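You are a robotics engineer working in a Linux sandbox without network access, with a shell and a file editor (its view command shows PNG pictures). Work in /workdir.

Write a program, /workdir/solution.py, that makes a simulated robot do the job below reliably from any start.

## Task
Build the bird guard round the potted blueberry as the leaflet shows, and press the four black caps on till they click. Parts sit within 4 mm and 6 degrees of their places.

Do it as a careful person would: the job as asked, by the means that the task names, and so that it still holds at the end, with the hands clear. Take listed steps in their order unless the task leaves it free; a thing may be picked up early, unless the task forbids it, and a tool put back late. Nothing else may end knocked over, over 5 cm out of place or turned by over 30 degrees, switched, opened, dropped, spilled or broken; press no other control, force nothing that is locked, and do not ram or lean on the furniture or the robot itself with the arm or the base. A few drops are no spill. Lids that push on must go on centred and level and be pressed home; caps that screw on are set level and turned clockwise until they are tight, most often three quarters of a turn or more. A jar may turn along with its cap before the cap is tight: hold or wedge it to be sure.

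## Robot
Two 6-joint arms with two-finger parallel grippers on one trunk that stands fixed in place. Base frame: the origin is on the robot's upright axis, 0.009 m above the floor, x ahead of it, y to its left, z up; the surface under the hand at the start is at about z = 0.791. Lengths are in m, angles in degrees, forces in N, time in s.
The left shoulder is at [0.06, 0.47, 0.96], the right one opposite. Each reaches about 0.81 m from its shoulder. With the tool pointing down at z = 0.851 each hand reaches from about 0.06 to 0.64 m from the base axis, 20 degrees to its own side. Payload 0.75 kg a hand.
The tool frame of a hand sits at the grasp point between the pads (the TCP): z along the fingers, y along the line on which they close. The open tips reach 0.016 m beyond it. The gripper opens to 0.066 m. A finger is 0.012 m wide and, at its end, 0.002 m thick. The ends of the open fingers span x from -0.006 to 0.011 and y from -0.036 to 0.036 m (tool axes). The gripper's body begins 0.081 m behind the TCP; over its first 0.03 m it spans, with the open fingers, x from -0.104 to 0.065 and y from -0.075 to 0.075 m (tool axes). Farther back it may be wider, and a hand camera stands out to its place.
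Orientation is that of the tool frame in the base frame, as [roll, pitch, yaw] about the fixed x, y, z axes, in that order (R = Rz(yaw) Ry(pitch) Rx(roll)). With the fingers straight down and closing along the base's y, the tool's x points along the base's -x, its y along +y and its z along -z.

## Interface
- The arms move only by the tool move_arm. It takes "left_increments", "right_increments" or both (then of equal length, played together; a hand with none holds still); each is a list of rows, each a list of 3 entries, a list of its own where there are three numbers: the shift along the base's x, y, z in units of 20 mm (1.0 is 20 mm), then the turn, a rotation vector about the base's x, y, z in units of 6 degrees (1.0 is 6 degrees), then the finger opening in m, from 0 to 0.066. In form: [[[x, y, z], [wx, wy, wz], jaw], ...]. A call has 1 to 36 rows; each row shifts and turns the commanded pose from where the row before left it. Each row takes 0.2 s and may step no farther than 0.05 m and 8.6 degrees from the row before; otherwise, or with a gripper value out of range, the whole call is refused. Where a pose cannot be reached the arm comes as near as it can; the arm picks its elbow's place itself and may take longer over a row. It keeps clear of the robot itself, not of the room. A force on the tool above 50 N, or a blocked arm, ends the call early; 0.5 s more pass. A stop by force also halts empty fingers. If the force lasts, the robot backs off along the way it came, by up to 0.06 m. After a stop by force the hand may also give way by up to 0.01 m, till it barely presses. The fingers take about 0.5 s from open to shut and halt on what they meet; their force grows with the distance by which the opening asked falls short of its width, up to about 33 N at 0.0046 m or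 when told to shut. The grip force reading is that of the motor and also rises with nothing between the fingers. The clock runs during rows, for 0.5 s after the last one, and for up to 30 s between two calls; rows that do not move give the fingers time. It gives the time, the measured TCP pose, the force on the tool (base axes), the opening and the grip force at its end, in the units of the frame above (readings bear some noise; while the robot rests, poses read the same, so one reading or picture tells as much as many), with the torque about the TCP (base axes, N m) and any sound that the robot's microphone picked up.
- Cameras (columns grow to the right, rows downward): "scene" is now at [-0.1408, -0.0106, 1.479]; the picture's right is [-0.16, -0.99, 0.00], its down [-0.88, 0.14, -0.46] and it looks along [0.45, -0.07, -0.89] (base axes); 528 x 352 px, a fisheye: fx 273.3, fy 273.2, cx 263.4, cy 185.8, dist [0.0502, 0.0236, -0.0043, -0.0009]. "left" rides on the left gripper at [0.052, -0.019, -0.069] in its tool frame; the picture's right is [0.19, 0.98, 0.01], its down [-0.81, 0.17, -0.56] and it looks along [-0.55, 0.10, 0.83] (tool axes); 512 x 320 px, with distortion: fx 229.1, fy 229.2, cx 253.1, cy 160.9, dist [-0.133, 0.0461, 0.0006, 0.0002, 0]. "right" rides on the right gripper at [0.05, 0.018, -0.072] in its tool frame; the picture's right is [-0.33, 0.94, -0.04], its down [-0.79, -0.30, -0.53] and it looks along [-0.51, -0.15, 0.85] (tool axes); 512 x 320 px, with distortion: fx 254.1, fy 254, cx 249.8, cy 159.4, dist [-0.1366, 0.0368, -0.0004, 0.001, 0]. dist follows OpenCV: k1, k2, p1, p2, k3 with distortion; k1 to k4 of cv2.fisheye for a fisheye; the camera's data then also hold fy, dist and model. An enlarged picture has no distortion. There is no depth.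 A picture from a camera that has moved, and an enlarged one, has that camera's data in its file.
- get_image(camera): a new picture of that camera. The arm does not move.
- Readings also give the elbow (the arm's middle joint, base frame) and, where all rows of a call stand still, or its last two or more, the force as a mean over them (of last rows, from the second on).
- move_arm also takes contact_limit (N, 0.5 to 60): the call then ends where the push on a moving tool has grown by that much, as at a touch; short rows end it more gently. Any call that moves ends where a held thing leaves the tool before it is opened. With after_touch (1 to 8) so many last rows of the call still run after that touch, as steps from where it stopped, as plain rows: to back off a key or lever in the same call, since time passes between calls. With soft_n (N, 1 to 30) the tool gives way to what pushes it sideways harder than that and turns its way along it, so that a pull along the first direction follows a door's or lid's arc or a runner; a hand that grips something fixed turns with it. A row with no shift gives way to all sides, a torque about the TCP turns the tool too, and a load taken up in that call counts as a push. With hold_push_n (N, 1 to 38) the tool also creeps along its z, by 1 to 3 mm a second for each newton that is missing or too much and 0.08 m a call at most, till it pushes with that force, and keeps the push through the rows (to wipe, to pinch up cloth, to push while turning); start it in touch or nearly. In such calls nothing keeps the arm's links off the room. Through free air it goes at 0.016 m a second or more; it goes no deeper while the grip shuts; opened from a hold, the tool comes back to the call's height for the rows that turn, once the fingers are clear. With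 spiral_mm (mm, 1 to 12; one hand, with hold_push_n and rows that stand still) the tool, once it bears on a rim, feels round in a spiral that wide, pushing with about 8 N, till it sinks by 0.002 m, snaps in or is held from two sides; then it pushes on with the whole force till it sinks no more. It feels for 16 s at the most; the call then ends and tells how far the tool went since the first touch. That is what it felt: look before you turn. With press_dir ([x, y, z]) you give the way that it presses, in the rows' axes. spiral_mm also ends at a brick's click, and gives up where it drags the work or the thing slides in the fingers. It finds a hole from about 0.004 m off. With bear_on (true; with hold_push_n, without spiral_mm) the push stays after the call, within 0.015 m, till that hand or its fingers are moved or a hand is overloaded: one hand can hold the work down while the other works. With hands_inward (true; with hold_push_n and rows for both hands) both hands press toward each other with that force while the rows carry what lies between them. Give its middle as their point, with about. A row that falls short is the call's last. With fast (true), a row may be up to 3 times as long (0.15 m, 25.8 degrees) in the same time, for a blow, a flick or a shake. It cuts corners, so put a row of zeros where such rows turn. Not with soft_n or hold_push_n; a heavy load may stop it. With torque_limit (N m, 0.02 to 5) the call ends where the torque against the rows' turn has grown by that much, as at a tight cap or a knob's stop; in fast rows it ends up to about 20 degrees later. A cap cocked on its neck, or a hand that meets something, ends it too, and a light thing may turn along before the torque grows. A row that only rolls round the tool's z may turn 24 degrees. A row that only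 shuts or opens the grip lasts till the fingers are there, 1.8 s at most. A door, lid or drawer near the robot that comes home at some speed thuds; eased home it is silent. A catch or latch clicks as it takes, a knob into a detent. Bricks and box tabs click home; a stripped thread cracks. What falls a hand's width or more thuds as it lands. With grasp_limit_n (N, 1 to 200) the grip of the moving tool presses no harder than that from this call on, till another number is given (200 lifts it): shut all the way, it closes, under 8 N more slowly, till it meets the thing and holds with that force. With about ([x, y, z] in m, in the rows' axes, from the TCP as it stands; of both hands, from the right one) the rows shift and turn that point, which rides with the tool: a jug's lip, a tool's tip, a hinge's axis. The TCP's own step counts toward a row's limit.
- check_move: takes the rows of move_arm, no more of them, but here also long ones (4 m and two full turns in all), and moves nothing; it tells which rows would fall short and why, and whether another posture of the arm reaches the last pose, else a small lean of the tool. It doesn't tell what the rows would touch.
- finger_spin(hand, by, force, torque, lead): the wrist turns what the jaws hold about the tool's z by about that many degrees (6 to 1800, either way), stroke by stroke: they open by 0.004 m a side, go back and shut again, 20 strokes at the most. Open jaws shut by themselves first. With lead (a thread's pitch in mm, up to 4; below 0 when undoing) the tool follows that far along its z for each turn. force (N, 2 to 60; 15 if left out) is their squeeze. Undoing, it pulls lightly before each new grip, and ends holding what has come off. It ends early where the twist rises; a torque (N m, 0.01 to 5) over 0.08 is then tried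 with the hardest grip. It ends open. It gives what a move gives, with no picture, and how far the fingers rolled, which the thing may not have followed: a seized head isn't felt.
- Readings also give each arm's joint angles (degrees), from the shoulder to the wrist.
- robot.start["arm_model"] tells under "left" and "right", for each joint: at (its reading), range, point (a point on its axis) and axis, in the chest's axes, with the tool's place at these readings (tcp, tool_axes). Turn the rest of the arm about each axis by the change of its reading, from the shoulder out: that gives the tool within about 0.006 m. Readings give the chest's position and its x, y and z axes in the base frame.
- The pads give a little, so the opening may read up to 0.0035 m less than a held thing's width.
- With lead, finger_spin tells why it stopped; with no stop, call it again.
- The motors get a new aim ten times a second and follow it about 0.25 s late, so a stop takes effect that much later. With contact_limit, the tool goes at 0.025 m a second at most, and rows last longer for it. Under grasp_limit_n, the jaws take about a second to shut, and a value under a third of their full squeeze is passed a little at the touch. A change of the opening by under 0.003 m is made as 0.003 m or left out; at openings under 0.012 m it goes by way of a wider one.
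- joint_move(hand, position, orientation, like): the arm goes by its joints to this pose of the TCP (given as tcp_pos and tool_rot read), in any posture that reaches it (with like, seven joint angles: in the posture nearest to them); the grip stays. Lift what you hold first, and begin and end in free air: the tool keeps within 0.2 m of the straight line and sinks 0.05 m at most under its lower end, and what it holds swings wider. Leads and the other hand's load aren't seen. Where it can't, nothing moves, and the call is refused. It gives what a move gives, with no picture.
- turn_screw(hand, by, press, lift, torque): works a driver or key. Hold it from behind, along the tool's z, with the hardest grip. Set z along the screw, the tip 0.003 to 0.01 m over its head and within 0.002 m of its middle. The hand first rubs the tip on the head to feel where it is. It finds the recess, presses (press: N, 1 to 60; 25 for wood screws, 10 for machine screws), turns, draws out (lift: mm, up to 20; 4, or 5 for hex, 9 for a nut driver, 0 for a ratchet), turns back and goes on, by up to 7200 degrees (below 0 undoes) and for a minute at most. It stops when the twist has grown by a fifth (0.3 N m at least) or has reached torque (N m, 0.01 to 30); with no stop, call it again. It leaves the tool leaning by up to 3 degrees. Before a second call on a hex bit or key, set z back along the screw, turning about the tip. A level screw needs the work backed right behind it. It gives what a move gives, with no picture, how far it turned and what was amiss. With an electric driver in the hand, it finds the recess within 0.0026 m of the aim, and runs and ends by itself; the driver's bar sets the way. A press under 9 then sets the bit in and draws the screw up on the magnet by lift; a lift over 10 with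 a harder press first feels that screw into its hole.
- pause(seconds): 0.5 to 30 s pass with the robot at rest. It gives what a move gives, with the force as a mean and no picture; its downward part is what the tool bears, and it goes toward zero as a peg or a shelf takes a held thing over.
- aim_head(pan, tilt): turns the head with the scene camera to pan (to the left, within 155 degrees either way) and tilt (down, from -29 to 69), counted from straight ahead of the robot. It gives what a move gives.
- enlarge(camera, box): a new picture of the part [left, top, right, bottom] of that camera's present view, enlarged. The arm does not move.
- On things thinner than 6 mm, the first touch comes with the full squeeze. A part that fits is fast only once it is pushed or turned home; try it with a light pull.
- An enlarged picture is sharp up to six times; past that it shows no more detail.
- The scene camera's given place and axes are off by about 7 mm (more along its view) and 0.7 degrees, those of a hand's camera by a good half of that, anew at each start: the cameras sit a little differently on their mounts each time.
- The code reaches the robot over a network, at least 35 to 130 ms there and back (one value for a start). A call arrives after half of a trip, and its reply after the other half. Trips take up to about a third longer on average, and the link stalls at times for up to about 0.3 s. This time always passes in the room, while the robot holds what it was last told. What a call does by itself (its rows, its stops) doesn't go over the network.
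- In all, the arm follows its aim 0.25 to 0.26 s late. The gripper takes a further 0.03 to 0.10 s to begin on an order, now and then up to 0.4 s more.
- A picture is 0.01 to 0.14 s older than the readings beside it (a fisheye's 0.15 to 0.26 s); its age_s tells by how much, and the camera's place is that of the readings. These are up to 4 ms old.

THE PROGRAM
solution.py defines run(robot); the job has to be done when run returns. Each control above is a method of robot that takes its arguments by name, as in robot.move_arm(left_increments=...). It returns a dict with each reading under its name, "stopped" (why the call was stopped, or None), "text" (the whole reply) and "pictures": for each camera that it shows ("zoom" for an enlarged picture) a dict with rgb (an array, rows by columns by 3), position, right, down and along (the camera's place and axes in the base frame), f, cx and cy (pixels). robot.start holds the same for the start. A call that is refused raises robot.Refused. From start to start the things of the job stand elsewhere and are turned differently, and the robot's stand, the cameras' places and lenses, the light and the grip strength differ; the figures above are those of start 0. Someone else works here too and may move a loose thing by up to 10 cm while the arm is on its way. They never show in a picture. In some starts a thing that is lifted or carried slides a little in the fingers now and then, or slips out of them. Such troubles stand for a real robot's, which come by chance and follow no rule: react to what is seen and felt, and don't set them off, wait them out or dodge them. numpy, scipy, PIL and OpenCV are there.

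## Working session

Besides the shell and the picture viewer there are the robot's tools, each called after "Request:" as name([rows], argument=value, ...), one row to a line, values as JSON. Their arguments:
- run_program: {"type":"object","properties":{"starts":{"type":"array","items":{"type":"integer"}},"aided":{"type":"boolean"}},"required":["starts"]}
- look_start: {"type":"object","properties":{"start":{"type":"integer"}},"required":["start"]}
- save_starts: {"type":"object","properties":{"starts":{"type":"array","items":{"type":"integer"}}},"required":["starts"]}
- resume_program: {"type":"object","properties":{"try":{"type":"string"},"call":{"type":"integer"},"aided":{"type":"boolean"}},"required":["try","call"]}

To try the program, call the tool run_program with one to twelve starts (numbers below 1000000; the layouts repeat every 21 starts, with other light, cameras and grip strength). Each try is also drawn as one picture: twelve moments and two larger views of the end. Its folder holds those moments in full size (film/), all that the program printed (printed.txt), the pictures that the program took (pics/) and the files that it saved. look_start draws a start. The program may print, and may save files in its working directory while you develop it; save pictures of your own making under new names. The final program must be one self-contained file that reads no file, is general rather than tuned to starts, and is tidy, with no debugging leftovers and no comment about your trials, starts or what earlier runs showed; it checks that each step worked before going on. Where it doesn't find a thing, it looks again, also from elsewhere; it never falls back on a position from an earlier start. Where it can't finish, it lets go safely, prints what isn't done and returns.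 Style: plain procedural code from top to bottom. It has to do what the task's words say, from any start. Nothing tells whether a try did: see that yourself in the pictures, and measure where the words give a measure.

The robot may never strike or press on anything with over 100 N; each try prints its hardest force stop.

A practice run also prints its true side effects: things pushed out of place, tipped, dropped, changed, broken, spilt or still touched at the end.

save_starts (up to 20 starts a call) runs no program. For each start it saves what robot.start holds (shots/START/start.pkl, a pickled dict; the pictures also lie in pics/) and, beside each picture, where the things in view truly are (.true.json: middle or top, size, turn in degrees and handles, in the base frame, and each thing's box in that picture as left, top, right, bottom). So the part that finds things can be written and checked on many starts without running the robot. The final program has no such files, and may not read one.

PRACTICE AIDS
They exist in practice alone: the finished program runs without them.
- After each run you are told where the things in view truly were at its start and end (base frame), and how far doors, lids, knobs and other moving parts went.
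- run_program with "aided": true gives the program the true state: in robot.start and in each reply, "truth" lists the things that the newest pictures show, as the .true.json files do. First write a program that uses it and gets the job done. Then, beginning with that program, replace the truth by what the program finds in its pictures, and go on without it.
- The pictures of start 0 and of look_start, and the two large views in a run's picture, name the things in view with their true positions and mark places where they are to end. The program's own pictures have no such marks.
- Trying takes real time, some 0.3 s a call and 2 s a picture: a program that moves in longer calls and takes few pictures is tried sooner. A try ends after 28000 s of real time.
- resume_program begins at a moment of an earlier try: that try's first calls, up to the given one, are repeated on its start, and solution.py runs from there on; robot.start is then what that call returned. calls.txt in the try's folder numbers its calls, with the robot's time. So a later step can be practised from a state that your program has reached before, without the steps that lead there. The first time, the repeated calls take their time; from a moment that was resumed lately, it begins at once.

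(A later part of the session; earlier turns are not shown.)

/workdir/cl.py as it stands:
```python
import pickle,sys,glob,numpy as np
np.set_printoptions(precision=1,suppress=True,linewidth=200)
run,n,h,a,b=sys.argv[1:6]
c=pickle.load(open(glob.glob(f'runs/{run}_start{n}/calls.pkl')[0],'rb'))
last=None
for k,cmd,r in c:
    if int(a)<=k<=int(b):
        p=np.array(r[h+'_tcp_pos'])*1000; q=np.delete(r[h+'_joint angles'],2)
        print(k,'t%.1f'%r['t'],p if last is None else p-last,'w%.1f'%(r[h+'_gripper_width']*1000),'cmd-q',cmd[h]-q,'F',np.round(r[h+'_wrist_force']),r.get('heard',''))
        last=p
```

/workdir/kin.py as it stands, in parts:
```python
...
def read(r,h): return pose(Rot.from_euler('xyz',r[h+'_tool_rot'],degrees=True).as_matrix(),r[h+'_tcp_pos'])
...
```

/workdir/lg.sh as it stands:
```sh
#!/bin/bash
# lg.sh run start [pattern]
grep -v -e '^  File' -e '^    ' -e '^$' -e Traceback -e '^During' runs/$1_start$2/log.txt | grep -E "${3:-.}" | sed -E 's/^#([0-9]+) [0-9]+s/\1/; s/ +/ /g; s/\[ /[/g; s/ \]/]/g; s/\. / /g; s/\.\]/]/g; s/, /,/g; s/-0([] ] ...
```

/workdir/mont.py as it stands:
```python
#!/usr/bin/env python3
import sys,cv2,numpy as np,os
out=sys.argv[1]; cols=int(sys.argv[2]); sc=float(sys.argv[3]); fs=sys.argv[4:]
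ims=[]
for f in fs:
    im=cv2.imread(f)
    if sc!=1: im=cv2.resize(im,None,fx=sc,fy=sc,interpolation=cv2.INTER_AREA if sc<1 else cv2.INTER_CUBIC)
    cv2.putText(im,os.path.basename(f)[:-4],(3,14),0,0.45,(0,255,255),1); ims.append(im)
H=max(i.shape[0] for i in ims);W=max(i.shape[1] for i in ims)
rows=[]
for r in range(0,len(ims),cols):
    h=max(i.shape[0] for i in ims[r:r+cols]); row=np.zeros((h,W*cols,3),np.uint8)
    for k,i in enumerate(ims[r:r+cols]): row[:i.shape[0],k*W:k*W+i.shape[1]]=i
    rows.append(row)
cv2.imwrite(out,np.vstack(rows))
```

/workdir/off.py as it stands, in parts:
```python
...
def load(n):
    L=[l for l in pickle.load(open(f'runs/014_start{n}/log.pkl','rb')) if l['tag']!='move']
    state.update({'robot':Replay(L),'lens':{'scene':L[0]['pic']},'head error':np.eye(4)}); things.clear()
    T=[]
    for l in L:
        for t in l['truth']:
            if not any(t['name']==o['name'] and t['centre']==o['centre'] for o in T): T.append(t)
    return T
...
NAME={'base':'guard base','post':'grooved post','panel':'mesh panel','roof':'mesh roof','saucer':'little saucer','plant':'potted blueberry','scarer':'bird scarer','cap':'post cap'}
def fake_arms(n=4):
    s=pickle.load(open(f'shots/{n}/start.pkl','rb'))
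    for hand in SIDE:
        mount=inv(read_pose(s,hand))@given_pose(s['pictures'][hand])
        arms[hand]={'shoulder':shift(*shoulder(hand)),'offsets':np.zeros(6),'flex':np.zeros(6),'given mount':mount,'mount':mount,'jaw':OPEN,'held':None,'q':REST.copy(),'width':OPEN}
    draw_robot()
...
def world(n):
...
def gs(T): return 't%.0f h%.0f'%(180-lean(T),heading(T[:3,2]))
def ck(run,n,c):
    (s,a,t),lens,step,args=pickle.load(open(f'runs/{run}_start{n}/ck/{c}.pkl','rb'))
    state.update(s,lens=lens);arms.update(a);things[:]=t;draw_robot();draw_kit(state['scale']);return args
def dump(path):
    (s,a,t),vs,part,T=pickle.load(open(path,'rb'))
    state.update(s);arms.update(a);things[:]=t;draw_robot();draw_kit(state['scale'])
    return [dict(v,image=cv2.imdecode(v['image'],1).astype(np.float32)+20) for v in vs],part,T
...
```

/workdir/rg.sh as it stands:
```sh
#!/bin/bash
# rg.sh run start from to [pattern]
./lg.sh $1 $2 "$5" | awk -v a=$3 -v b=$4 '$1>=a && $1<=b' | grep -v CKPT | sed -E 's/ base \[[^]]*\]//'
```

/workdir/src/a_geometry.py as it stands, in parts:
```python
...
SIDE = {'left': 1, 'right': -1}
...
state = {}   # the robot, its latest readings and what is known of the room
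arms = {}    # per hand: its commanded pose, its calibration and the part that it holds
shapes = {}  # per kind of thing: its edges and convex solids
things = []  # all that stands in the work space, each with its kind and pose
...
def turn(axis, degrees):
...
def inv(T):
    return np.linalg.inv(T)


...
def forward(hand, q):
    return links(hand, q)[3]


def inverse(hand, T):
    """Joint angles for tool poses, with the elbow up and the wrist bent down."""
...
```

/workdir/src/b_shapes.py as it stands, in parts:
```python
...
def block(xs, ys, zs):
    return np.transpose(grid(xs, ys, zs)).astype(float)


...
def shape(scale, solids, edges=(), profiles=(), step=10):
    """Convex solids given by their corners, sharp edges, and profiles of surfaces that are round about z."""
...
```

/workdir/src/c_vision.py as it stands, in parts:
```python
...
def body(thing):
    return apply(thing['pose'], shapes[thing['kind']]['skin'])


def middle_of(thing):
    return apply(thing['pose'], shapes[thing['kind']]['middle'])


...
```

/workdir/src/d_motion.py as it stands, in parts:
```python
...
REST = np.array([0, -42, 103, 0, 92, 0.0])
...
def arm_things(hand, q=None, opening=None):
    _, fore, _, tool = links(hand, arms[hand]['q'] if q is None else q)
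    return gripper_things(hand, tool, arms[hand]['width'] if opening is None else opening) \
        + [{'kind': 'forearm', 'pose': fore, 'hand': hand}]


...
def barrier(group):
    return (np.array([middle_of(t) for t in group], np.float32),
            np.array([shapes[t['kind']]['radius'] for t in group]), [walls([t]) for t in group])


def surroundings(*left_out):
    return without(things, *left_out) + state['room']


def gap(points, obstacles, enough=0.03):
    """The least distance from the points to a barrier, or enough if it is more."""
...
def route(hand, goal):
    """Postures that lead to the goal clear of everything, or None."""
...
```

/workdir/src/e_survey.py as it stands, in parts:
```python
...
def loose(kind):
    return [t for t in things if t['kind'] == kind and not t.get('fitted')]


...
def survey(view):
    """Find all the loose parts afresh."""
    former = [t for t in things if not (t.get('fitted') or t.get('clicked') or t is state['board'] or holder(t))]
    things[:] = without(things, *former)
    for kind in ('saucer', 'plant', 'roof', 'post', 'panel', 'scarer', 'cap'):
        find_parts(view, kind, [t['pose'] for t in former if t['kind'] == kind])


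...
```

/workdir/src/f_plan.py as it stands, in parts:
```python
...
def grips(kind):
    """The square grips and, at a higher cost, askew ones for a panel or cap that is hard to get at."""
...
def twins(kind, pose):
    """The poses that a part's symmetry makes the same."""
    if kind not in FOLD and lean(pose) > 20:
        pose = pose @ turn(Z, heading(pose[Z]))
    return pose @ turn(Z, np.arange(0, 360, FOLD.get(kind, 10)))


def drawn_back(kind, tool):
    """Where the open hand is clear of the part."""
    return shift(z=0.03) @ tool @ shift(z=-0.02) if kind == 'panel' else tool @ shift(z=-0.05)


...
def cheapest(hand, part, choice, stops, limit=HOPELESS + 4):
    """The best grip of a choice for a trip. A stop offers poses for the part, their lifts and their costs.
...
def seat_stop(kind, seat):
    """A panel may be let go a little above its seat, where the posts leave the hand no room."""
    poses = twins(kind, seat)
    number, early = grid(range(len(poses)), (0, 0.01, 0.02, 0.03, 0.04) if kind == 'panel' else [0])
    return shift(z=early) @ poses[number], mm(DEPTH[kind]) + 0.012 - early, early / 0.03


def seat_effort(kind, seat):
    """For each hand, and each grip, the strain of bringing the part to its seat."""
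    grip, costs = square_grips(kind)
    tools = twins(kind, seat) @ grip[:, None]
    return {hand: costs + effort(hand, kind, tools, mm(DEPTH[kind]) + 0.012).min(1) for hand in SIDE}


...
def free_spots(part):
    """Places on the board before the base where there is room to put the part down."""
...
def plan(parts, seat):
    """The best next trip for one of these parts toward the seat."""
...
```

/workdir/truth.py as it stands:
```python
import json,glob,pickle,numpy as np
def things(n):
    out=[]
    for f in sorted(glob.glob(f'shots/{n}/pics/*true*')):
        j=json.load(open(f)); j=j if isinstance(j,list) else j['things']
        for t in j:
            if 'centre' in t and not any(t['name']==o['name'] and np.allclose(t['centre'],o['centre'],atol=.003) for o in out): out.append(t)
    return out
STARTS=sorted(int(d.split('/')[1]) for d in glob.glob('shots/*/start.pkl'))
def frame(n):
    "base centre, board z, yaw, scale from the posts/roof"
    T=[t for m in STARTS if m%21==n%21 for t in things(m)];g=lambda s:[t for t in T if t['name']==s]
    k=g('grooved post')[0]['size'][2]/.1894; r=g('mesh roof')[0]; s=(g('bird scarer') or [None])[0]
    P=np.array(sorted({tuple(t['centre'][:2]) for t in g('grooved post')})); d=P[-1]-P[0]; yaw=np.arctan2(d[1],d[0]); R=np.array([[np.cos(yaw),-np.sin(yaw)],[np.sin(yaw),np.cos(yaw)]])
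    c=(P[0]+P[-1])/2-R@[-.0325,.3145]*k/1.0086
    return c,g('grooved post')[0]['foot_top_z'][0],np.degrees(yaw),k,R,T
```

```bash
cd /workdir && cat > gb.py <<'EOF'
"fitted posts' estimate vs truth"
import pickle,sys,glob,numpy as np
run,n=sys.argv[1:3];last={};a,b=map(int,sys.argv[3:5]) if len(sys.argv)>3 else (0,9999)
for f in sorted(glob.glob(f'runs/{run}_start{n}/o/*.pkl')):
    c=int(f.split('/')[-1][:4])
    if not a<=c<=b: continue
    (s,_,th),_,_,T=pickle.load(open(f,'rb'));out=''
    for i,p in enumerate([t for t in th if t['kind']=='post' and t.get('fitted')]):
        for t in [t for t in T if t['name']=='grooved post' and np.linalg.norm(p['pose'][:2,3]-t['centre'][:2])<.04][:1]:
            v=np.r_[np.array(t['centre'][:2])*1000,1000*(p['pose'][:2,3]-t['centre'][:2])]
            if i not in last or np.abs(v-last[i]).max()>1.6: out+=' p%d mv(%d,%d) e(%.0f,%.0f)'%(i,*(v-last.get(i,v))[:2].round(),*v[2:]);last[i]=v
    if out: print(c,out)
EOF
for n in 9 12; do echo "== $n"; python3 gb.py 019 $n 0 $((n==9?375:470)); done;  W=130 ./lg.sh 019 9 'to seat' | awk '$1>325 && $1<375'
```

```text
== 9
171  p0 mv(0,0) e(-1,-2)
216  p0 mv(31,-142) e(0,-3) p1 mv(0,0) e(1,-2)
251  p2 mv(0,0) e(-0,-2)
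280  p1 mv(-143,-34) e(-0,-2) p2 mv(109,175) e(-0,-3) p3 mv(0,0) e(-1,-3)
298  p0 mv(1,-2) e(-2,-2)
303  p0 mv(0,1) e(1,-2) p1 mv(0,0) e(-0,-4) p3 mv(0,0) e(1,-4)
307  p1 mv(0,0) e(-1,-2) p3 mv(0,0) e(-0,-2)
340  p1 mv(0,0) e(2,-1) p2 mv(0,0) e(2,-2)
359  p1 mv(0,0) e(-0,-4) p2 mv(0,0) e(-1,-1) p3 mv(0,0) e(2,-4)
== 12
178  p0 mv(0,0) e(-2,-4)
215  p1 mv(0,0) e(-1,-4)
243  p2 mv(0,0) e(-2,-3)
267  p3 mv(0,0) e(-1,-3)
339  p0 mv(0,0) e(1,-4) p3 mv(0,0) e(1,-2)
348  p0 mv(0,0) e(-1,-4) p3 mv(0,0) e(-1,-2)
372  p3 mv(0,0) e(-1,-4)
397  p3 mv(0,0) e(-1,-2)
435  p0 mv(0,0) e(-5,-0) p1 mv(0,0) e(6,-1) p2 mv(0,0) e(5,-11) p3 mv(0,0) e(-5,-10)
453  p0 mv(0,0) e(-3,-1) p1 mv(0,0) e(8,-2) p2 mv(0,0) e(7,-11)
467  p1 mv(2,1) e(4,-2) p2 mv(0,0) e(5,-11) p3 mv(2,2) e(-6,-12)
329 to seat [3.3 0.5 -182.6 -0.5 0.5 -0.7] base [0.7 0.1 0 -0.2] err [0 -0.8 1.6] lean 0.7/1
334 to seat [1.1 1.2 -135.3 0.4 0.4 0.1] base [1.5 -0.4 0 -0.3] err [0.5 -1.7 1.3] lean 0.6/0
340 to seat [0.2 0.3 0.2 0.2 0.1 -0.1] base [-1 0.2 0 0.1] err [-0.2 -2 0.8] lean 0.2/0
355 to seat [-0.8 -4.8 -186.4 -0.7 -1.1 4.5] base [-0.3 -0.7 0 1.1] err [-1.6 0.9 0.4] lean 1.3/1
359 to seat [0 -1 -178.1 0.3 -0.2 0] base [-0.2 -0.5 0 0.1] err [-2 0.9 0.1] lean 0.4/1
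364 to seat [3.6 5.9 -146.2 3.9 -1.8 -1.9] base [0.6 0.5 0 -0.2] err [-0.7 1.2 1.9] lean 4.3/3
368 to seat [6.3 5.1 -180.7 2.9 -2.9 -1.3] base [-0.6 -0.7 0 0.2] err [-1.9 1.1 1.4] lean 4.1/3
372 to seat [0.2 0.1 -180.8 0.3 0.3 0] base [0.5 0.4 0 0.1] err [-1.4 1.1 1.7] lean 0.4/1
```

```bash
cd /workdir && W=130 ./lg.sh 019 12 'to seat|match' | awk '$1>415 && $1<436'; python3 mont.py v/a.jpg 1 0.75 runs/019_start12/o/0431_roof.jpg runs/019_start5/o/0355_panel.jpg; W=130 ./rg.sh 019 5 345 380 'to seat|plan'
```

```text
417 match roof slr 0.64 [-0.2 -0.2 -0.3 -0.1 0.6 0] 
417 to seat [-0.4 1.4 -31.6 0.5 -0.6 0.9] base [0.6 0.6 0 0.3] err [0.5 -2.5 -0.1] lean 0.8/0
425 match roof slr 0.62 [-1.3 -0.1 0.9 0.4 0 0.2] 
425 to seat [1.3 -1.7 -14.7 -0.7 -0.1 -0.1] base [-0.3 -0.3 0 0] err [-0.6 -3.1 0.9] lean 0.7/1
431 match roof slr 0.61 [-0.1 1.5 0.4 0 0.1 0] 
431 to seat [1.1 -4.8 -0.5 0 -0.2 3.7] base [0.9 -3.2 0 3.8] err [-1.6 -3 1.7] lean 0.2/0
435 match roof slr 0.62 [0 0 0 0 0 -0.1] err [-1.5 -3 1.7] lean 0.2/0
350 to seat [-0.2 0.6 -135.8 0.3 0.4 0.2] err [4.4 4 -1.3] lean 0.5/1
355 to seat [-6.9 3.4 3 1.4 1.8 0.7] err [10.6 1.8 -3.2] lean 2.3/0
355 plan left hand over 3.4 grip [0 -21.7 145.4] t55 [[16,45,56,56,75,-91],[53,20,67,39,52,-50]]
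367 to seat [-7.4 3.6 2.9 1.1 2.1 -0.1] err [10.4 1.5 -3.1] lean 2.4/0
367 plan left hand over 3.4 grip [0.9 -26.3 145.7] t53 [[46,7,84,43,55,-58]]
378 to seat [-6.4 0 2.7 0.2 0.9 -0.4] err [12.8 2.3 -2.8] lean 1.0/0
378 plan right seat 1.8 grip [-0.3 41.2 144.6] t65 [[19,31,70,68,57,-88]]
```

View /workdir/v/a.jpg

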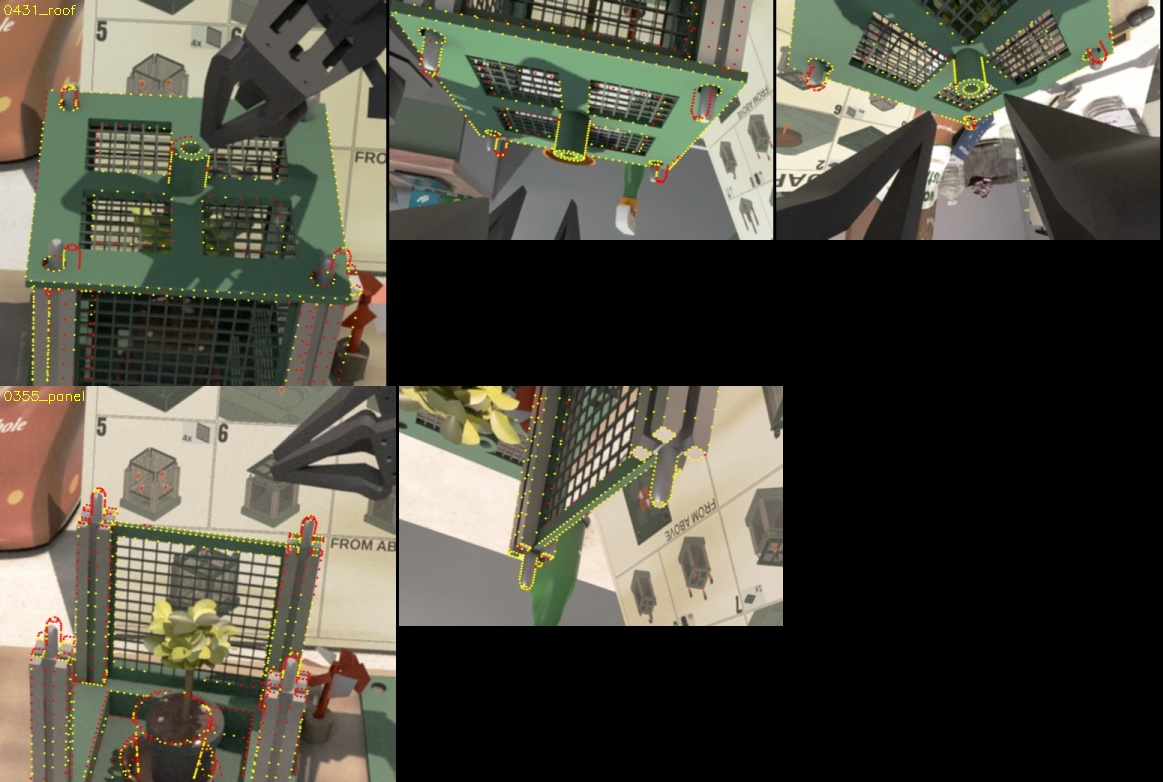

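```bash
cd /workdir && cat > t20.py <<'EOF'
exec(open('off.py').read())
for n in (21,3,5,16,23,25,9,12,15):
    f=sorted(glob.glob(f'runs/019_start{n}/o/*survey.pkl'))[0];(v,),_,T=dump(f)
    k=np.mean([t['size'][2]/.1885 for t in T if t['name']=='grooved post']);b=[t for t in T if t['name']=='guard board'];s=''
    for kind in ('post','panel','roof','saucer','plant','cap'):
        E=[1000*(middle_of(t)-min((u for u in T if u['name']==NAME[kind]),key=lambda u:np.linalg.norm(middle_of(t)-u['centre']))['centre']) for t in loose(kind)]
        s+=' %s%s'%(kind[:2],np.median(E,0).round().astype(int))
    print(n,'k %.3f est %.3f'%(k,state['scale']*1000),b and '%.3f'%(max(b[0]['size'])/.6636),s)
EOF
python3 t20.py; for n in 21 3 5 16 23 25 9 12 15; do W=70 ./lg.sh 019 $n calibr; done
```

```text
21 k 1.013 est 1.012 []  po[0 0 1] pa[0 0 2] ro[ 2 -1  1] sa[0 0 2] pl[ 3 -1  2] ca[0 0 2]
3 k 1.040 est 1.030 []  po[ 4 -8  0] pa[ 1 -7  1] ro[ 2 -4  0] sa[ 2 -2  1] pl[ 3 -3  0] ca[ 5 -5  0]
5 k 1.045 est 1.042 []  po[-4 -3  0] pa[-4 -1  1] ro[11 -1  0] sa[6 0 1] pl[ 8 -1  1] ca[ 0 -3  0]
16 k 0.992 est 0.989 []  po[-2  1 -1] pa[-3  1  0] ro[ 0  2 -2] sa[-1  2 -1] pl[ 0  4 -1] ca[-1  1 -1]
23 k 1.029 est 1.025 []  po[3 0 0] pa[5 2 0] ro[12  1  1] sa[10  2  0] pl[12  2  1] ca[ 5 -2  4]
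25 k 1.013 est 1.015 []  po[1 4 0] pa[1 4 0] ro[6 5 0] sa[5 3 0] pl[7 3 1] ca[-5  1  3]
9 k 1.040 est 1.040 []  po[-5 -4  2] pa[-2 -2  1] ro[ 4 -5  1] sa[ 1 -1  2] pl[ 4 -3  3] ca[-2 -3  4]
12 k 1.066 est 1.064 []  po[-2 -4  2] pa[-2 -4  2] ro[-2 -4  1] sa[-2 -3  2] pl[-1 -5  2] ca[-2 -3  1]
15 k 1.050 est 1.048 []  po[-1  4  1] pa[-1  4  1] ro[6 4 1] sa[4 3 2] pl[6 1 2] ca[1 4 1]
59 calibration n 22 k 1.0123 rms*10 [1.9 2.1 2.4 0.7 0.6 0.4] [537.5 -
59 calibration n 22 k 1.0304 rms*10 [3 3.1 4 1.2 1 0.6] [564.2 -36.8 8
60 calibration n 22 k 1.0416 rms*10 [3.3 4.1 3.5 1.6 2 1.1] [530.9 -62
59 calibration n 22 k 0.9889 rms*10 [2.1 2.5 3 1.2 0.8 0.5] [524.8 -28
58 calibration n 22 k 1.0245 rms*10 [3.3 3.8 2.8 1.3 0.9 0.7] [459.4 -
59 calibration n 22 k 1.0148 rms*10 [2.3 3.3 2 0.7 1 0.5] [530.7 30.1 
60 calibration n 22 k 1.0398 rms*10 [3.7 2.2 3.1 1.5 0.7 0.5] [513.3 1
58 calibration n 22 k 1.0645 rms*10 [2.7 3 3.6 1.4 1 0.8] [481.6 -98.3
58 calibration n 22 k 1.0483 rms*10 [2.6 3.1 3.5 0.8 0.8 0.8] [446.3 -
```

```bash
cd /workdir && cat > t21.py <<'EOF'
exec(open('off.py').read())
np.set_printoptions(precision=1)
for n in (21,3,5,16,23,25,9,12,15):
    R={}
    for f in sorted(glob.glob(f'runs/019_start{n}/o/*.pkl')):
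        (s,a,t),_,part,T=pickle.load(open(f,'rb'))
        for h in a:
            p=a[h]['held']
            if p and p['kind'] in('panel','post') and not (n==9 and int(f.split('/')[-1][:4])>375):
                M=inv(a[h]['grip']);i=0 if p['kind']=='panel' else np.argmax(abs(M[1,:2]));nrm=M[:3,i]*np.sign(M[1,i])
                R.setdefault((h[0],p['kind'][:2]),[]).append([1000*nrm@M[:3,3],np.degrees(nrm[0]),np.degrees(nrm[2])])
    print(n,*['%s%s%s±%s'%(*k,np.median(v,0),np.std(v,0)) for k,v in sorted(R.items())])
    if n==9: print(np.array(R['l','pa'])[-6:].T)
EOF
python3 t21.py | sed -E 's/ +/ /g; s/\[ /[/g; s/0\././g'
```

```text
21 lpa[-.1 -. -. ]±[.5 .3 .2] lpo[-.1 -. -.3]±[.4 .3 .5] rpa[.6 . .1]±[.3 .1 .2] rpo[.5 .6 -.1]±[.4 .4 .1]
3 lpa[.5 . -.1]±[.5 .2 2.1] lpo[.1 -. . ]±[.5 .4 .5] rpa[1.2 .3 -.1]±[.7 .2 .2] rpo[.8 .4 .1]±[.3 .1 .1]
5 lpa[.3 -.6 -.1]±[.6 .6 .5] lpo[-.6 -.3 .1]±[.6 .7 .8] rpa[2.4 .8 .1]±[.8 .3 .2] rpo[.6 . .5]±[.1 .2 .4]
16 lpa[-.2 -.2 . ]±[.2 .2 .4] lpo[-.4 -.4 -. ]±[.3 .4 .4] rpa[-. -. -.1]±[.5 .2 .2] rpo[.2 -. .1]±[.1 . .2]
23 lpa[.1 . -.6]±[.4 .1 .3] lpo[-.1 -. -.1]±[.4 .3 .4] rpa[-.1 -.2 -. ]±[.7 .5 .3] rpo[1.2 .3 -. ]±[.7 .4 .3]
25 lpa[. -.2 -.3]±[.5 .2 .4] lpo[. -.5 -. ]±[.3 .4 .1] rpa[-.1 .2 -.1]±[.3 .1 .1] rpo[.2 .1 .1]±[.2 . . ]
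9 lpa[.8 -. .2]±[2.2 1. 1. ] lpo[-.5 -.2 -.3]±[.5 .5 .4] rpa[-.2 -.1 -.1]±[.6 .2 .3] rpo[.5 .1 -. ]±[.1 .1 .1]
[[.6 .8 3. 3.4 4.7 5.3]
 [.3 -.1 -2.4 -2.3 .3 -. ]
 [-. .1 2.1 2. 2.1 2.4]]
12 lpa[-.3 .1 -.6]±[.3 .2 .5] lpo[. .1 -.3]±[.4 .4 .3] rpa[.1 . -.2]±[.8 .2 .5] rpo[. -. -.2]±[. .2 .1]
15 lpa[-.1 -.4 -.6]±[.3 .3 .3] lpo[-.1 -.1 -.4]±[.5 .5 .4] rpa[.9 -.3 -. ]±[.9 .7 .5] rpo[-.5 -.3 -.7]±[.2 .2 .3]
```

```bash
cd /workdir && export W=110; for a in "3 503" "3 685" "15 493" "15 528" "23 474" "25 441" "25 550" "12 693" "12 718"; do set -- $a; echo -n "$1: "; ./rg.sh 019 $1 $2 $2 match; done; python3 mont.py v/a.jpg 3 0.9 runs/019_start3/o/0503_cap.jpg runs/019_start15/o/0493_cap.jpg runs/019_start15/o/0528_cap.jpg runs/019_start23/o/0474_cap.jpg runs/019_start25/o/0441_cap.jpg runs/019_start25/o/0550_cap.jpg runs/019_start12/o/0693_cap.jpg runs/019_start12/o/0718_cap.jpg
```

```text
3: 503 match cap slr 0.44 [0 0 0 0 0 0] err [5.3 -5.2 0.1] lean 83.0/84
503 SETBACK the cap is not seen where it should be ['take','match']
3: 685 match cap l 0.41 [0 0 0 0 0 0] err [9.4 -3.2 -3.4] lean 87.8/63
685 SETBACK the cap is not seen where it should be ['take','match']
15: 493 match cap r 0.43 [0 0 0 0 0 0] err [-0.9 3.5 4.2] lean 61.1/84
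493 SETBACK the cap is not seen where it should be ['take','match']
15: 528 match cap l 0.34 [0 0 0 0 0 0] err [-1 3.5 4.2] lean 59.1/84
528 SETBACK the cap is not seen where it should be ['take','match']
23: 474 match cap slr 0.36 [0 0 0 0 0 0] err [3 -0.5 4.1] lean 59.4/84
474 SETBACK the cap is not seen where it should be ['take','match']
25: 441 match cap sl 0.43 [0 0 0 0 0 0] err [-9.6 0.9 3.3] lean 63.0/84
441 SETBACK the cap is not seen where it should be ['take','match']
25: 550 match cap sl 0.16 [0 0 0 0 0 0] err [16.4 -6.5 0.5] lean 83.9/84
550 SETBACK the cap is not seen where it should be ['take','match']
12: 693 match cap sr 0.38 [0 0 0 0 0 0] err [-5.4 -0.4 -3] lean 82.0/0
693 SETBACK the cap is not seen where it should be ['take','match']
12: 718 match cap l 0.39 [0 0 0 0 0 0] err [-12.2 -7.8 17.8] lean 85.1/84
718 SETBACK the cap is not seen where it should be ['take','match']
```

View /workdir/v/a.jpg

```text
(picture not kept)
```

```bash
cd /workdir && export W=125; ./rg.sh 019 3 524 600 'plan|took|!!|survey'; echo; ./rg.sh 019 16 420 480 'plan|took|match' | head -16; echo; ./rg.sh 019 23 520 632 'plan|took|!!'; ./rg.sh 019 23 560 572 ; echo; ./rg.sh 019 25 586 592; ./rg.sh 019 23 370 378
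```

```text
531 survey ca77 ca71 ca70 ca56
531 plan left seat 0.0 grip [-5.9 0 30.7] t55 [[16,36,84,-4,51,129],[46,35,63,-38,37,48]]
539 took left cap True width 23.0 28.9 [-1.7 0.4 -0.1 0.1 0 -0.5]
542 plan left seat 1.1 grip [-4.2 3.6 26.3] t40 [[43,42,44,-12,56,43]]
571 !! stopped in row 3 (left hand): the held thing left the tool; the commanded pose is now the measured one []
574 plan left seat 0.0 grip [-5.9 0 30.7] t55 [[46,35,63,-38,36,48],[33,35,63,38,37,-48]]
582 took left cap True width 24.5 29.3 [0.9 -0.6 2.5 -0.2 -0.2 -0.1]
585 plan left seat 0.0 grip [-5.9 0 31.6] t56 [[46,35,64,-39,36,48]]

422 plan left put down 1.8 grip [-9.6 0 25.6] t85 [[19,19,114,-2,46,68],[48,36,80,1,63,-42]]
425 match cap sl 0.68 [0.2 0 -0.3 0.2 -0.4 1.3] err [-1.5 1.4 -1.4] lean 82.9/84
428 took left cap True width 23.4 20.3 [0.7 0.6 0.2 0 0 0]
431 match cap sl 0.74 [0.4 0.7 0.3 -0.5 0.4 0.1] err [-0.9 1.8 -1.1] lean 83.5/84
431 plan left put down 1.8 grip [-9.1 0.4 24.9] t86 [[48,36,81,2,62,-43]]
433 match cap l 0.69 [0.3 -0.5 0.1 0.2 0 -0.1] err [-1.1 1.7 -1.7] lean 84.2/84
436 plan left put down 1.7 grip [-9.6 0 25.6] t85 [[48,36,80,1,63,-42],[48,36,80,1,63,-42]]
439 match cap sl 0.61 [0.2 -0.4 -0.6 -1.6 0 -0.1] err [-0.7 0.9 -1.4] lean 82.7/84
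442 took left cap True width 23.4 19.7 [0 0.4 0.4 0.1 -0.3 0.1]
444 match cap l 0.69 [0.3 1 0.4 0.7 0 0] err [-1.4 2.1 -1] lean 83.6/84
444 plan left put down 1.6 grip [-9.3 0.1 26.8] t86 [[48,36,81,2,62,-43]]
446 match cap l 0.70 [0.1 0 0.1 0.2 0 0.1] err [-1.6 2.4 -0.3] lean 84.0/84
449 plan left put down 1.7 grip [-9.6 0 25.6] t85 [[48,36,80,1,63,-42],[48,36,80,1,63,-42]]
452 match cap sl 0.63 [0 -0.8 -0.5 -1.1 0 0.3] err [-1.7 1.7 -1.1] lean 82.9/84
455 took left cap True width 23.4 20.6 [-0.3 0.9 0.8 -0.2 0 -0.1]
457 match cap l 0.70 [0.5 1.1 0.2 0.4 0 0] err [-1.2 2.2 -0.9] lean 83.2/84

522 plan right seat 0.2 grip [-5.9 0 30.5] t55 [[71,41,74,-1,48,100],[15,17,91,59,53,-86]]
530 took right cap True width 23.9 28.2 [1.1 -0.3 -1.2 0.2 0 -0.2]
533 plan right seat 0.1 grip [-5.5 0.2 29.6] t55 [[42,12,98,-59,39,79]]
571 !! stopped in row 3 (right hand): the force on the tool passed its limit at 50 N (the readings are from after the stop); 
579 plan right seat 0.5 grip [-13.7 -0.8 26.3] t82 [[8,26,94,91,72,-120]]
596 !! None ['heard: snap']
599 plan left seat 0.7 grip [-7.4 0 29.4] t65 [[45,8,130,14,38,-8],[69,50,40,-37,32,41]]
605 took left cap True width 23.6 28.1 [1 -1.1 0.5 0.1 -0.1 -0.3]
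608 plan left seat 0.7 grip [-9.7 -0.8 33.5] t65 [[66,46,46,-22,24,18]]
628 !! None ['heard: snap']
631 SETBACK no hand can take the cap to its place ['plan']
563 match cap slr 0.72 [0.3 -0.2 0.3 0.1 -0.6 0] 
564 to seat [0.3 2 -26.7 -0.2 -0.3 0] err [8.3 3.3 -0.9] lean 0.4/1
571 !! stopped in row 3 (right hand): the force on the tool passed its limit at 50 N (the readings are from after the stop); 
571 SETBACK the right arm was stopped (stopped in row 3 (right hand): the force on the tool passed its limit at 50 N (the rea

586 !! None ['heard: snap']
586 press [0.2 -0.3 -2 -0.3 0.7 0.4] [1.9,0.5,16.6] 4
587 press [0.3 -0.4 -1.9 -0.1 1.1 0.6] [0.7,-1.5,-1.0] 4
589 plan right seat 0.0 grip [-0.7 0 70.5] t68 [[20,54,61,77,63,-108],[59,33,64,-65,40,74]]
590 SETBACK the right arm finds no clear way ['take','travel']
370 match panel sr 0.73 [2.7 -0.4 -0.1 -0.8 0.7 -0.4] err [7.3 1.9 0.3] lean 2.5/2
378 took right panel True width 2.7 28.2 [-0.1 0 2.7 0.3 -0.3 0.2]
378 SETBACK the right arm cannot go straight there ['lift','feel','straight']
```

```bash
cd /workdir && export W=100; ./rg.sh 019 3 539 571 | head -9; echo; ./rg.sh 019 23 533 564 'to seat'; python3 gb.py 019 23 480 600; python3 mont.py v/a.jpg 1 0.7 runs/019_start3/o/0542_cap.jpg $(ls runs/019_start23/o/05[45]*_cap.jpg | sed -n '2p;4p')
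```

```text
539 took left cap True width 23.0 28.9 [-1.7 0.4 -0.1 0.1 0 -0.5]
542 match cap sl 0.45 [-6 6.5 -0.7 15.3 13.6 -11.2] err [5.9 -5.7 6.9] lean 40.8/85
542 plan left seat 1.1 grip [-4.2 3.6 26.3] t40 [[43,42,44,-12,56,43]]
547 match cap slr 0.57 [-5.3 0.2 -0.8 6.5 38.9 -0.3] 
548 to seat [6.3 0.4 -28.7 -6.2 -41.7 0] err [3.1 -5.2 -1.1] lean 42.1/44
556 match cap slr 0.59 [-0.7 0.6 0.1 -0.3 -0.5 0] 
557 to seat [1 -0.6 -23.7 0.3 0 0] err [1.6 -4.7 -0.8] lean 0.4/4
567 match cap slr 0.62 [0.9 -0.6 1 -1.2 -2.5 0] 
568 to seat [0.4 -0.2 -7 1.6 3 0] err [2.3 -4.5 0.4] lean 3.4/3

538 to seat [5.5 -2.7 -29.3 -0.1 -26.3 0] err [8.8 3.2 0] lean 26.3/26
548 to seat [-1.3 0.5 -27.8 -0.1 0.3 0] err [8.4 3.8 -0.9] lean 0.3/0
559 to seat [0.5 -1.1 -32.5 -0.2 2 0] err [8.7 3.1 0.8] lean 2.0/2
564 to seat [0.3 2 -26.7 -0.2 -0.3 0] err [8.3 3.3 -0.9] lean 0.4/1
482  p0 mv(0,0) e(8,3) p1 mv(0,0) e(9,3) p2 mv(0,0) e(7,1) p3 mv(0,0) e(9,2)
515  p2 mv(0,0) e(7,3) p3 mv(0,0) e(8,3)
526  p2 mv(-2,0) e(9,3)
547  p2 mv(0,0) e(8,-0) p3 mv(0,0) e(9,0)
558  p1 mv(2,1) e(5,2) p2 mv(2,2) e(7,1) p3 mv(2,2) e(6,2)
563  p1 mv(-2,-1) e(11,2) p2 mv(-2,-1) e(11,-0) p3 mv(-2,-1) e(11,0)
585  p1 mv(0,1) e(9,2) p2 mv(2,-1) e(7,2) p3 mv(1,0) e(8,1)
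592  p1 mv(0,-1) e(9,5)
```

View /workdir/v/a.jpg

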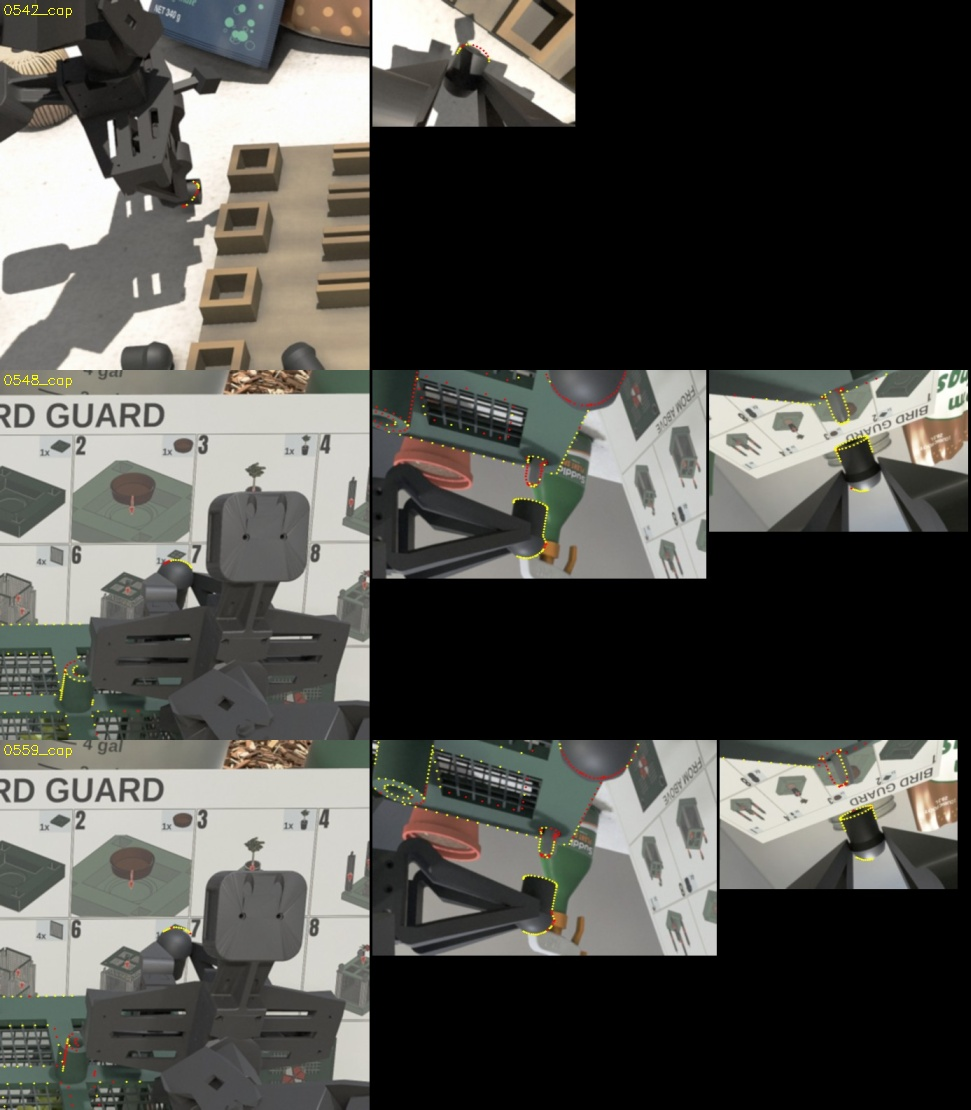

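```bash
cd /workdir && cat > t22.py <<'EOF'
exec(open('off.py').read())
for n,c in ((16,422),(23,631),(12,680)):
    ck('019',n,c);seat=things[0]['pose']@state['seat'];print('==',n,seat[:3,3],{h:(seat_effort('cap',seat)[h].min().round(1),round(cheapest(h,loose('cap')[0],grips('cap'),[seat_stop('cap',seat)])[0],1)) for h in SIDE})
    print({h:seat_effort('cap',seat)[h].round(1) for h in SIDE if seat_effort('cap',seat)[h].min()<9})
    for p in loose('cap'):
        print(middle_of(p),gs(p['pose']@turn(X,180)),[round(cheapest(h,p,grips('cap'),[(twins('cap',p['pose']),.035,0)])[0],1) for h in SIDE],free_spots(p)[:,:2].round(2).tolist())
ck('019',25,589);p=plan(loose('scarer'),things[0]['pose']@state['seat']);q=inverse('right',drawn_back('scarer',p['poses'][0]@p['grip']))
print(q,arms['right']['q'],arms['left']['q'])
for Q in (q,arms['right']['q']):
  print([(a['kind'],t['kind'],round(1000*gap(body(a),barrier([t])))) for a in arm_things('right',Q,.063) for t in surroundings() if gap(body(a),barrier([t]))<.015])
EOF
python3 t22.py; python3 cl.py 019 19 right 50 57 | cut -c1-60; tail -5 runs/019_start19/calls.txt | cut -c1-100
```

```text
== 16 [ 0.59 -0.1   0.99] {'left': (np.float64(0.8), inf), 'right': (np.float64(0.0), np.float64(0.0))}
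{'left': array([inf, inf, inf, inf, inf, inf, 1.5, 0.9, 0.8, 1.8, inf, inf, inf, inf, inf, inf, 2.3, 2.1]), 'right': array([inf, inf, 0.1, 0. , 0. , 0.1, 0.1, 0.2, 0.3, 0.3, 0.5, 0.8, 1.6, inf, inf, inf, 1.5, 1.5])}
[0.33 0.24 0.81] t83 h38 [np.float64(0.2), inf] [[0.35, -0.25], [0.36, -0.19], [0.36, -0.13], [0.37, -0.07], [0.37, -0.01], [0.38, 0.05], [0.39, 0.11], [0.39, 0.17], [0.4, 0.22], [0.38, -0.25], [0.39, -0.19], [0.42, 0.16], [0.43, 0.22]]
[0.41 0.35 0.81] t83 h-132 [np.float64(0.2), inf] [[0.35, -0.25], [0.36, -0.19], [0.36, -0.13], [0.37, -0.07], [0.37, -0.01], [0.38, 0.05], [0.39, 0.11], [0.39, 0.17], [0.38, -0.25], [0.39, -0.19], [0.42, 0.16], [0.43, 0.22]]
== 23 [ 0.39 -0.06  0.99] {'left': (np.float64(0.0), np.float64(0.0)), 'right': (np.float64(0.0), np.float64(0.0))}
{'left': array([inf, inf, 0. , 0. , 0. , 0.1, 0.1, 0.2, 0.3, 0.3, 0.5, 0.7, 1.2, 2.6, inf, inf, 1.5, 1.5]), 'right': array([0.1, 0. , 0. , 0. , 0. , 0.1, 0.1, 0.2, 0.3, 0.3, 0.5, 1. , inf, inf, inf, inf, 1.5, 1.5])}
[0.33 0.22 0.81] t82 h31 [inf, inf] [[0.31, -0.38], [0.3, -0.32], [0.3, -0.26], [0.3, -0.2], [0.3, -0.14], [0.3, -0.08], [0.3, -0.01], [0.3, 0.05], [0.3, 0.11], [0.34, -0.38], [0.34, -0.32], [0.33, 0.05], [0.33, 0.11]]
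== 12 [ 0.4  -0.17  1.01] {'left': (np.float64(0.1), np.float64(0.2)), 'right': (np.float64(0.0), np.float64(0.0))}
{'left': array([inf, inf, inf, inf, 0.7, 0.2, 0.1, 0.2, 0.3, 0.4, 0.8, 1.8, inf, inf, inf, inf, 1.5, 1.5]), 'right': array([0.1, 0. , 0. , 0. , 0. , 0.1, 0.1, 0.2, 0.3, 0.4, 0.7, 1.7, inf, inf, inf, inf, 1.5, 1.5])}
[0.27 0.03 0.82] t82 h92 [np.float64(1.7), np.float64(1.9)] [[0.3, -0.34], [0.3, -0.28], [0.31, -0.21], [0.31, -0.15], [0.32, -0.09], [0.33, -0.02], [0.33, 0.04], [0.34, 0.11], [0.34, 0.17], [0.33, -0.34], [0.34, -0.28], [0.37, 0.1], [0.37, 0.17]]
[  15.58   48.72   66.91   75.54   67.04 -110.15] [ 35.61  16.67  76.07  46.8   58.35 -67.14] [  18.87   34.65   71.56   73.26   95.6  -110.14]
[('forearm', 'bench', -18)]
[]
50 t99.4 [ 522.7 -280.9 1115.9] w65.9 cmd-q [-0.2 -0.2 -1.2 
52 t103.5 [-81.5 251.4 -77.6] w65.9 cmd-q [ 0.3 -0.4 -0.9 -0
54 t107.3 [-180.4   34.9   44. ] w65.9 cmd-q [ 0.2 -1.7  0.3
56 t110.4 [-106.3 -146.2  -61. ] w65.9 cmd-q [ 0.3 -0.8  0.2
53 103.6 s enlarge
54 107.3 s move_arm
55 107.3 s enlarge
56 110.4 s move_arm
57 110.5 s enlarge
```

```bash
cd /workdir && cat > t23.py <<'EOF'
exec(open('off.py').read())
fake_arms(19);world(19);things[:]=things[:2]
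shapes['kit'] = shape(0.001, [block((-230, 300), (-450, 450), (0, 155)), block((-230, 300), (200, 450), (0, 205))],step=300)
state['room'].append({'kind': 'kit', 'pose': state['board']['pose']})
r=pickle.load(open('runs/019_start19/calls.pkl','rb'))[-1][2]
for h in SIDE: arms[h]['q']=np.delete(r[h+'_joint angles'],2);print(arms[h]['q'])
print(forward('right',REST)[:3,3],gs(forward('right',REST)))
for Q in (REST,arms['right']['q']):
  print([(a['kind'],t['kind'],round(1000*gap(body(a),barrier([t])))) for a in arm_things('right',Q,.066) for t in surroundings()+arm_things('left') if gap(body(a),barrier([t]))<.025])
print([route('right',REST) is not None for i in range(5)])
EOF
python3 t23.py; python3 - <<'EOF'
import cv2,glob
a=cv2.imread(sorted(glob.glob('/workdir/runs/019_start23/o/*survey.jpg'))[-1]);b=cv2.imread(sorted(glob.glob('/workdir/runs/019_start12/o/*survey.jpg'))[-2])
import numpy as np
cv2.imwrite('/workdir/v/a.jpg',np.hstack([a[520:860,300:700],b[520:860,300:900]]))
EOF
W=100 ./lg.sh 019 12 survey
```

```text
[ -0.4 -41.8 103.2   0.3  91.9  -0.7]
[ 102.1  -17.6  147.7 -100.9   55.4 -102.8]
[ 0.26 -0.47  1.19] t27 h0
[('finger', 'bench', 15), ('finger', 'bench', 15)]
[]
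[True, True, True, True, True]
64 survey sa91 pl78 ro74 po90 po87 po78 po76 pa90 pa84 pa88 pa94 sc66 ca70 ca67 ca66
688 survey sc78 ca67 ca56
700 survey sc79 ca66 ca58
725 survey sc79 ca72 ca55
```

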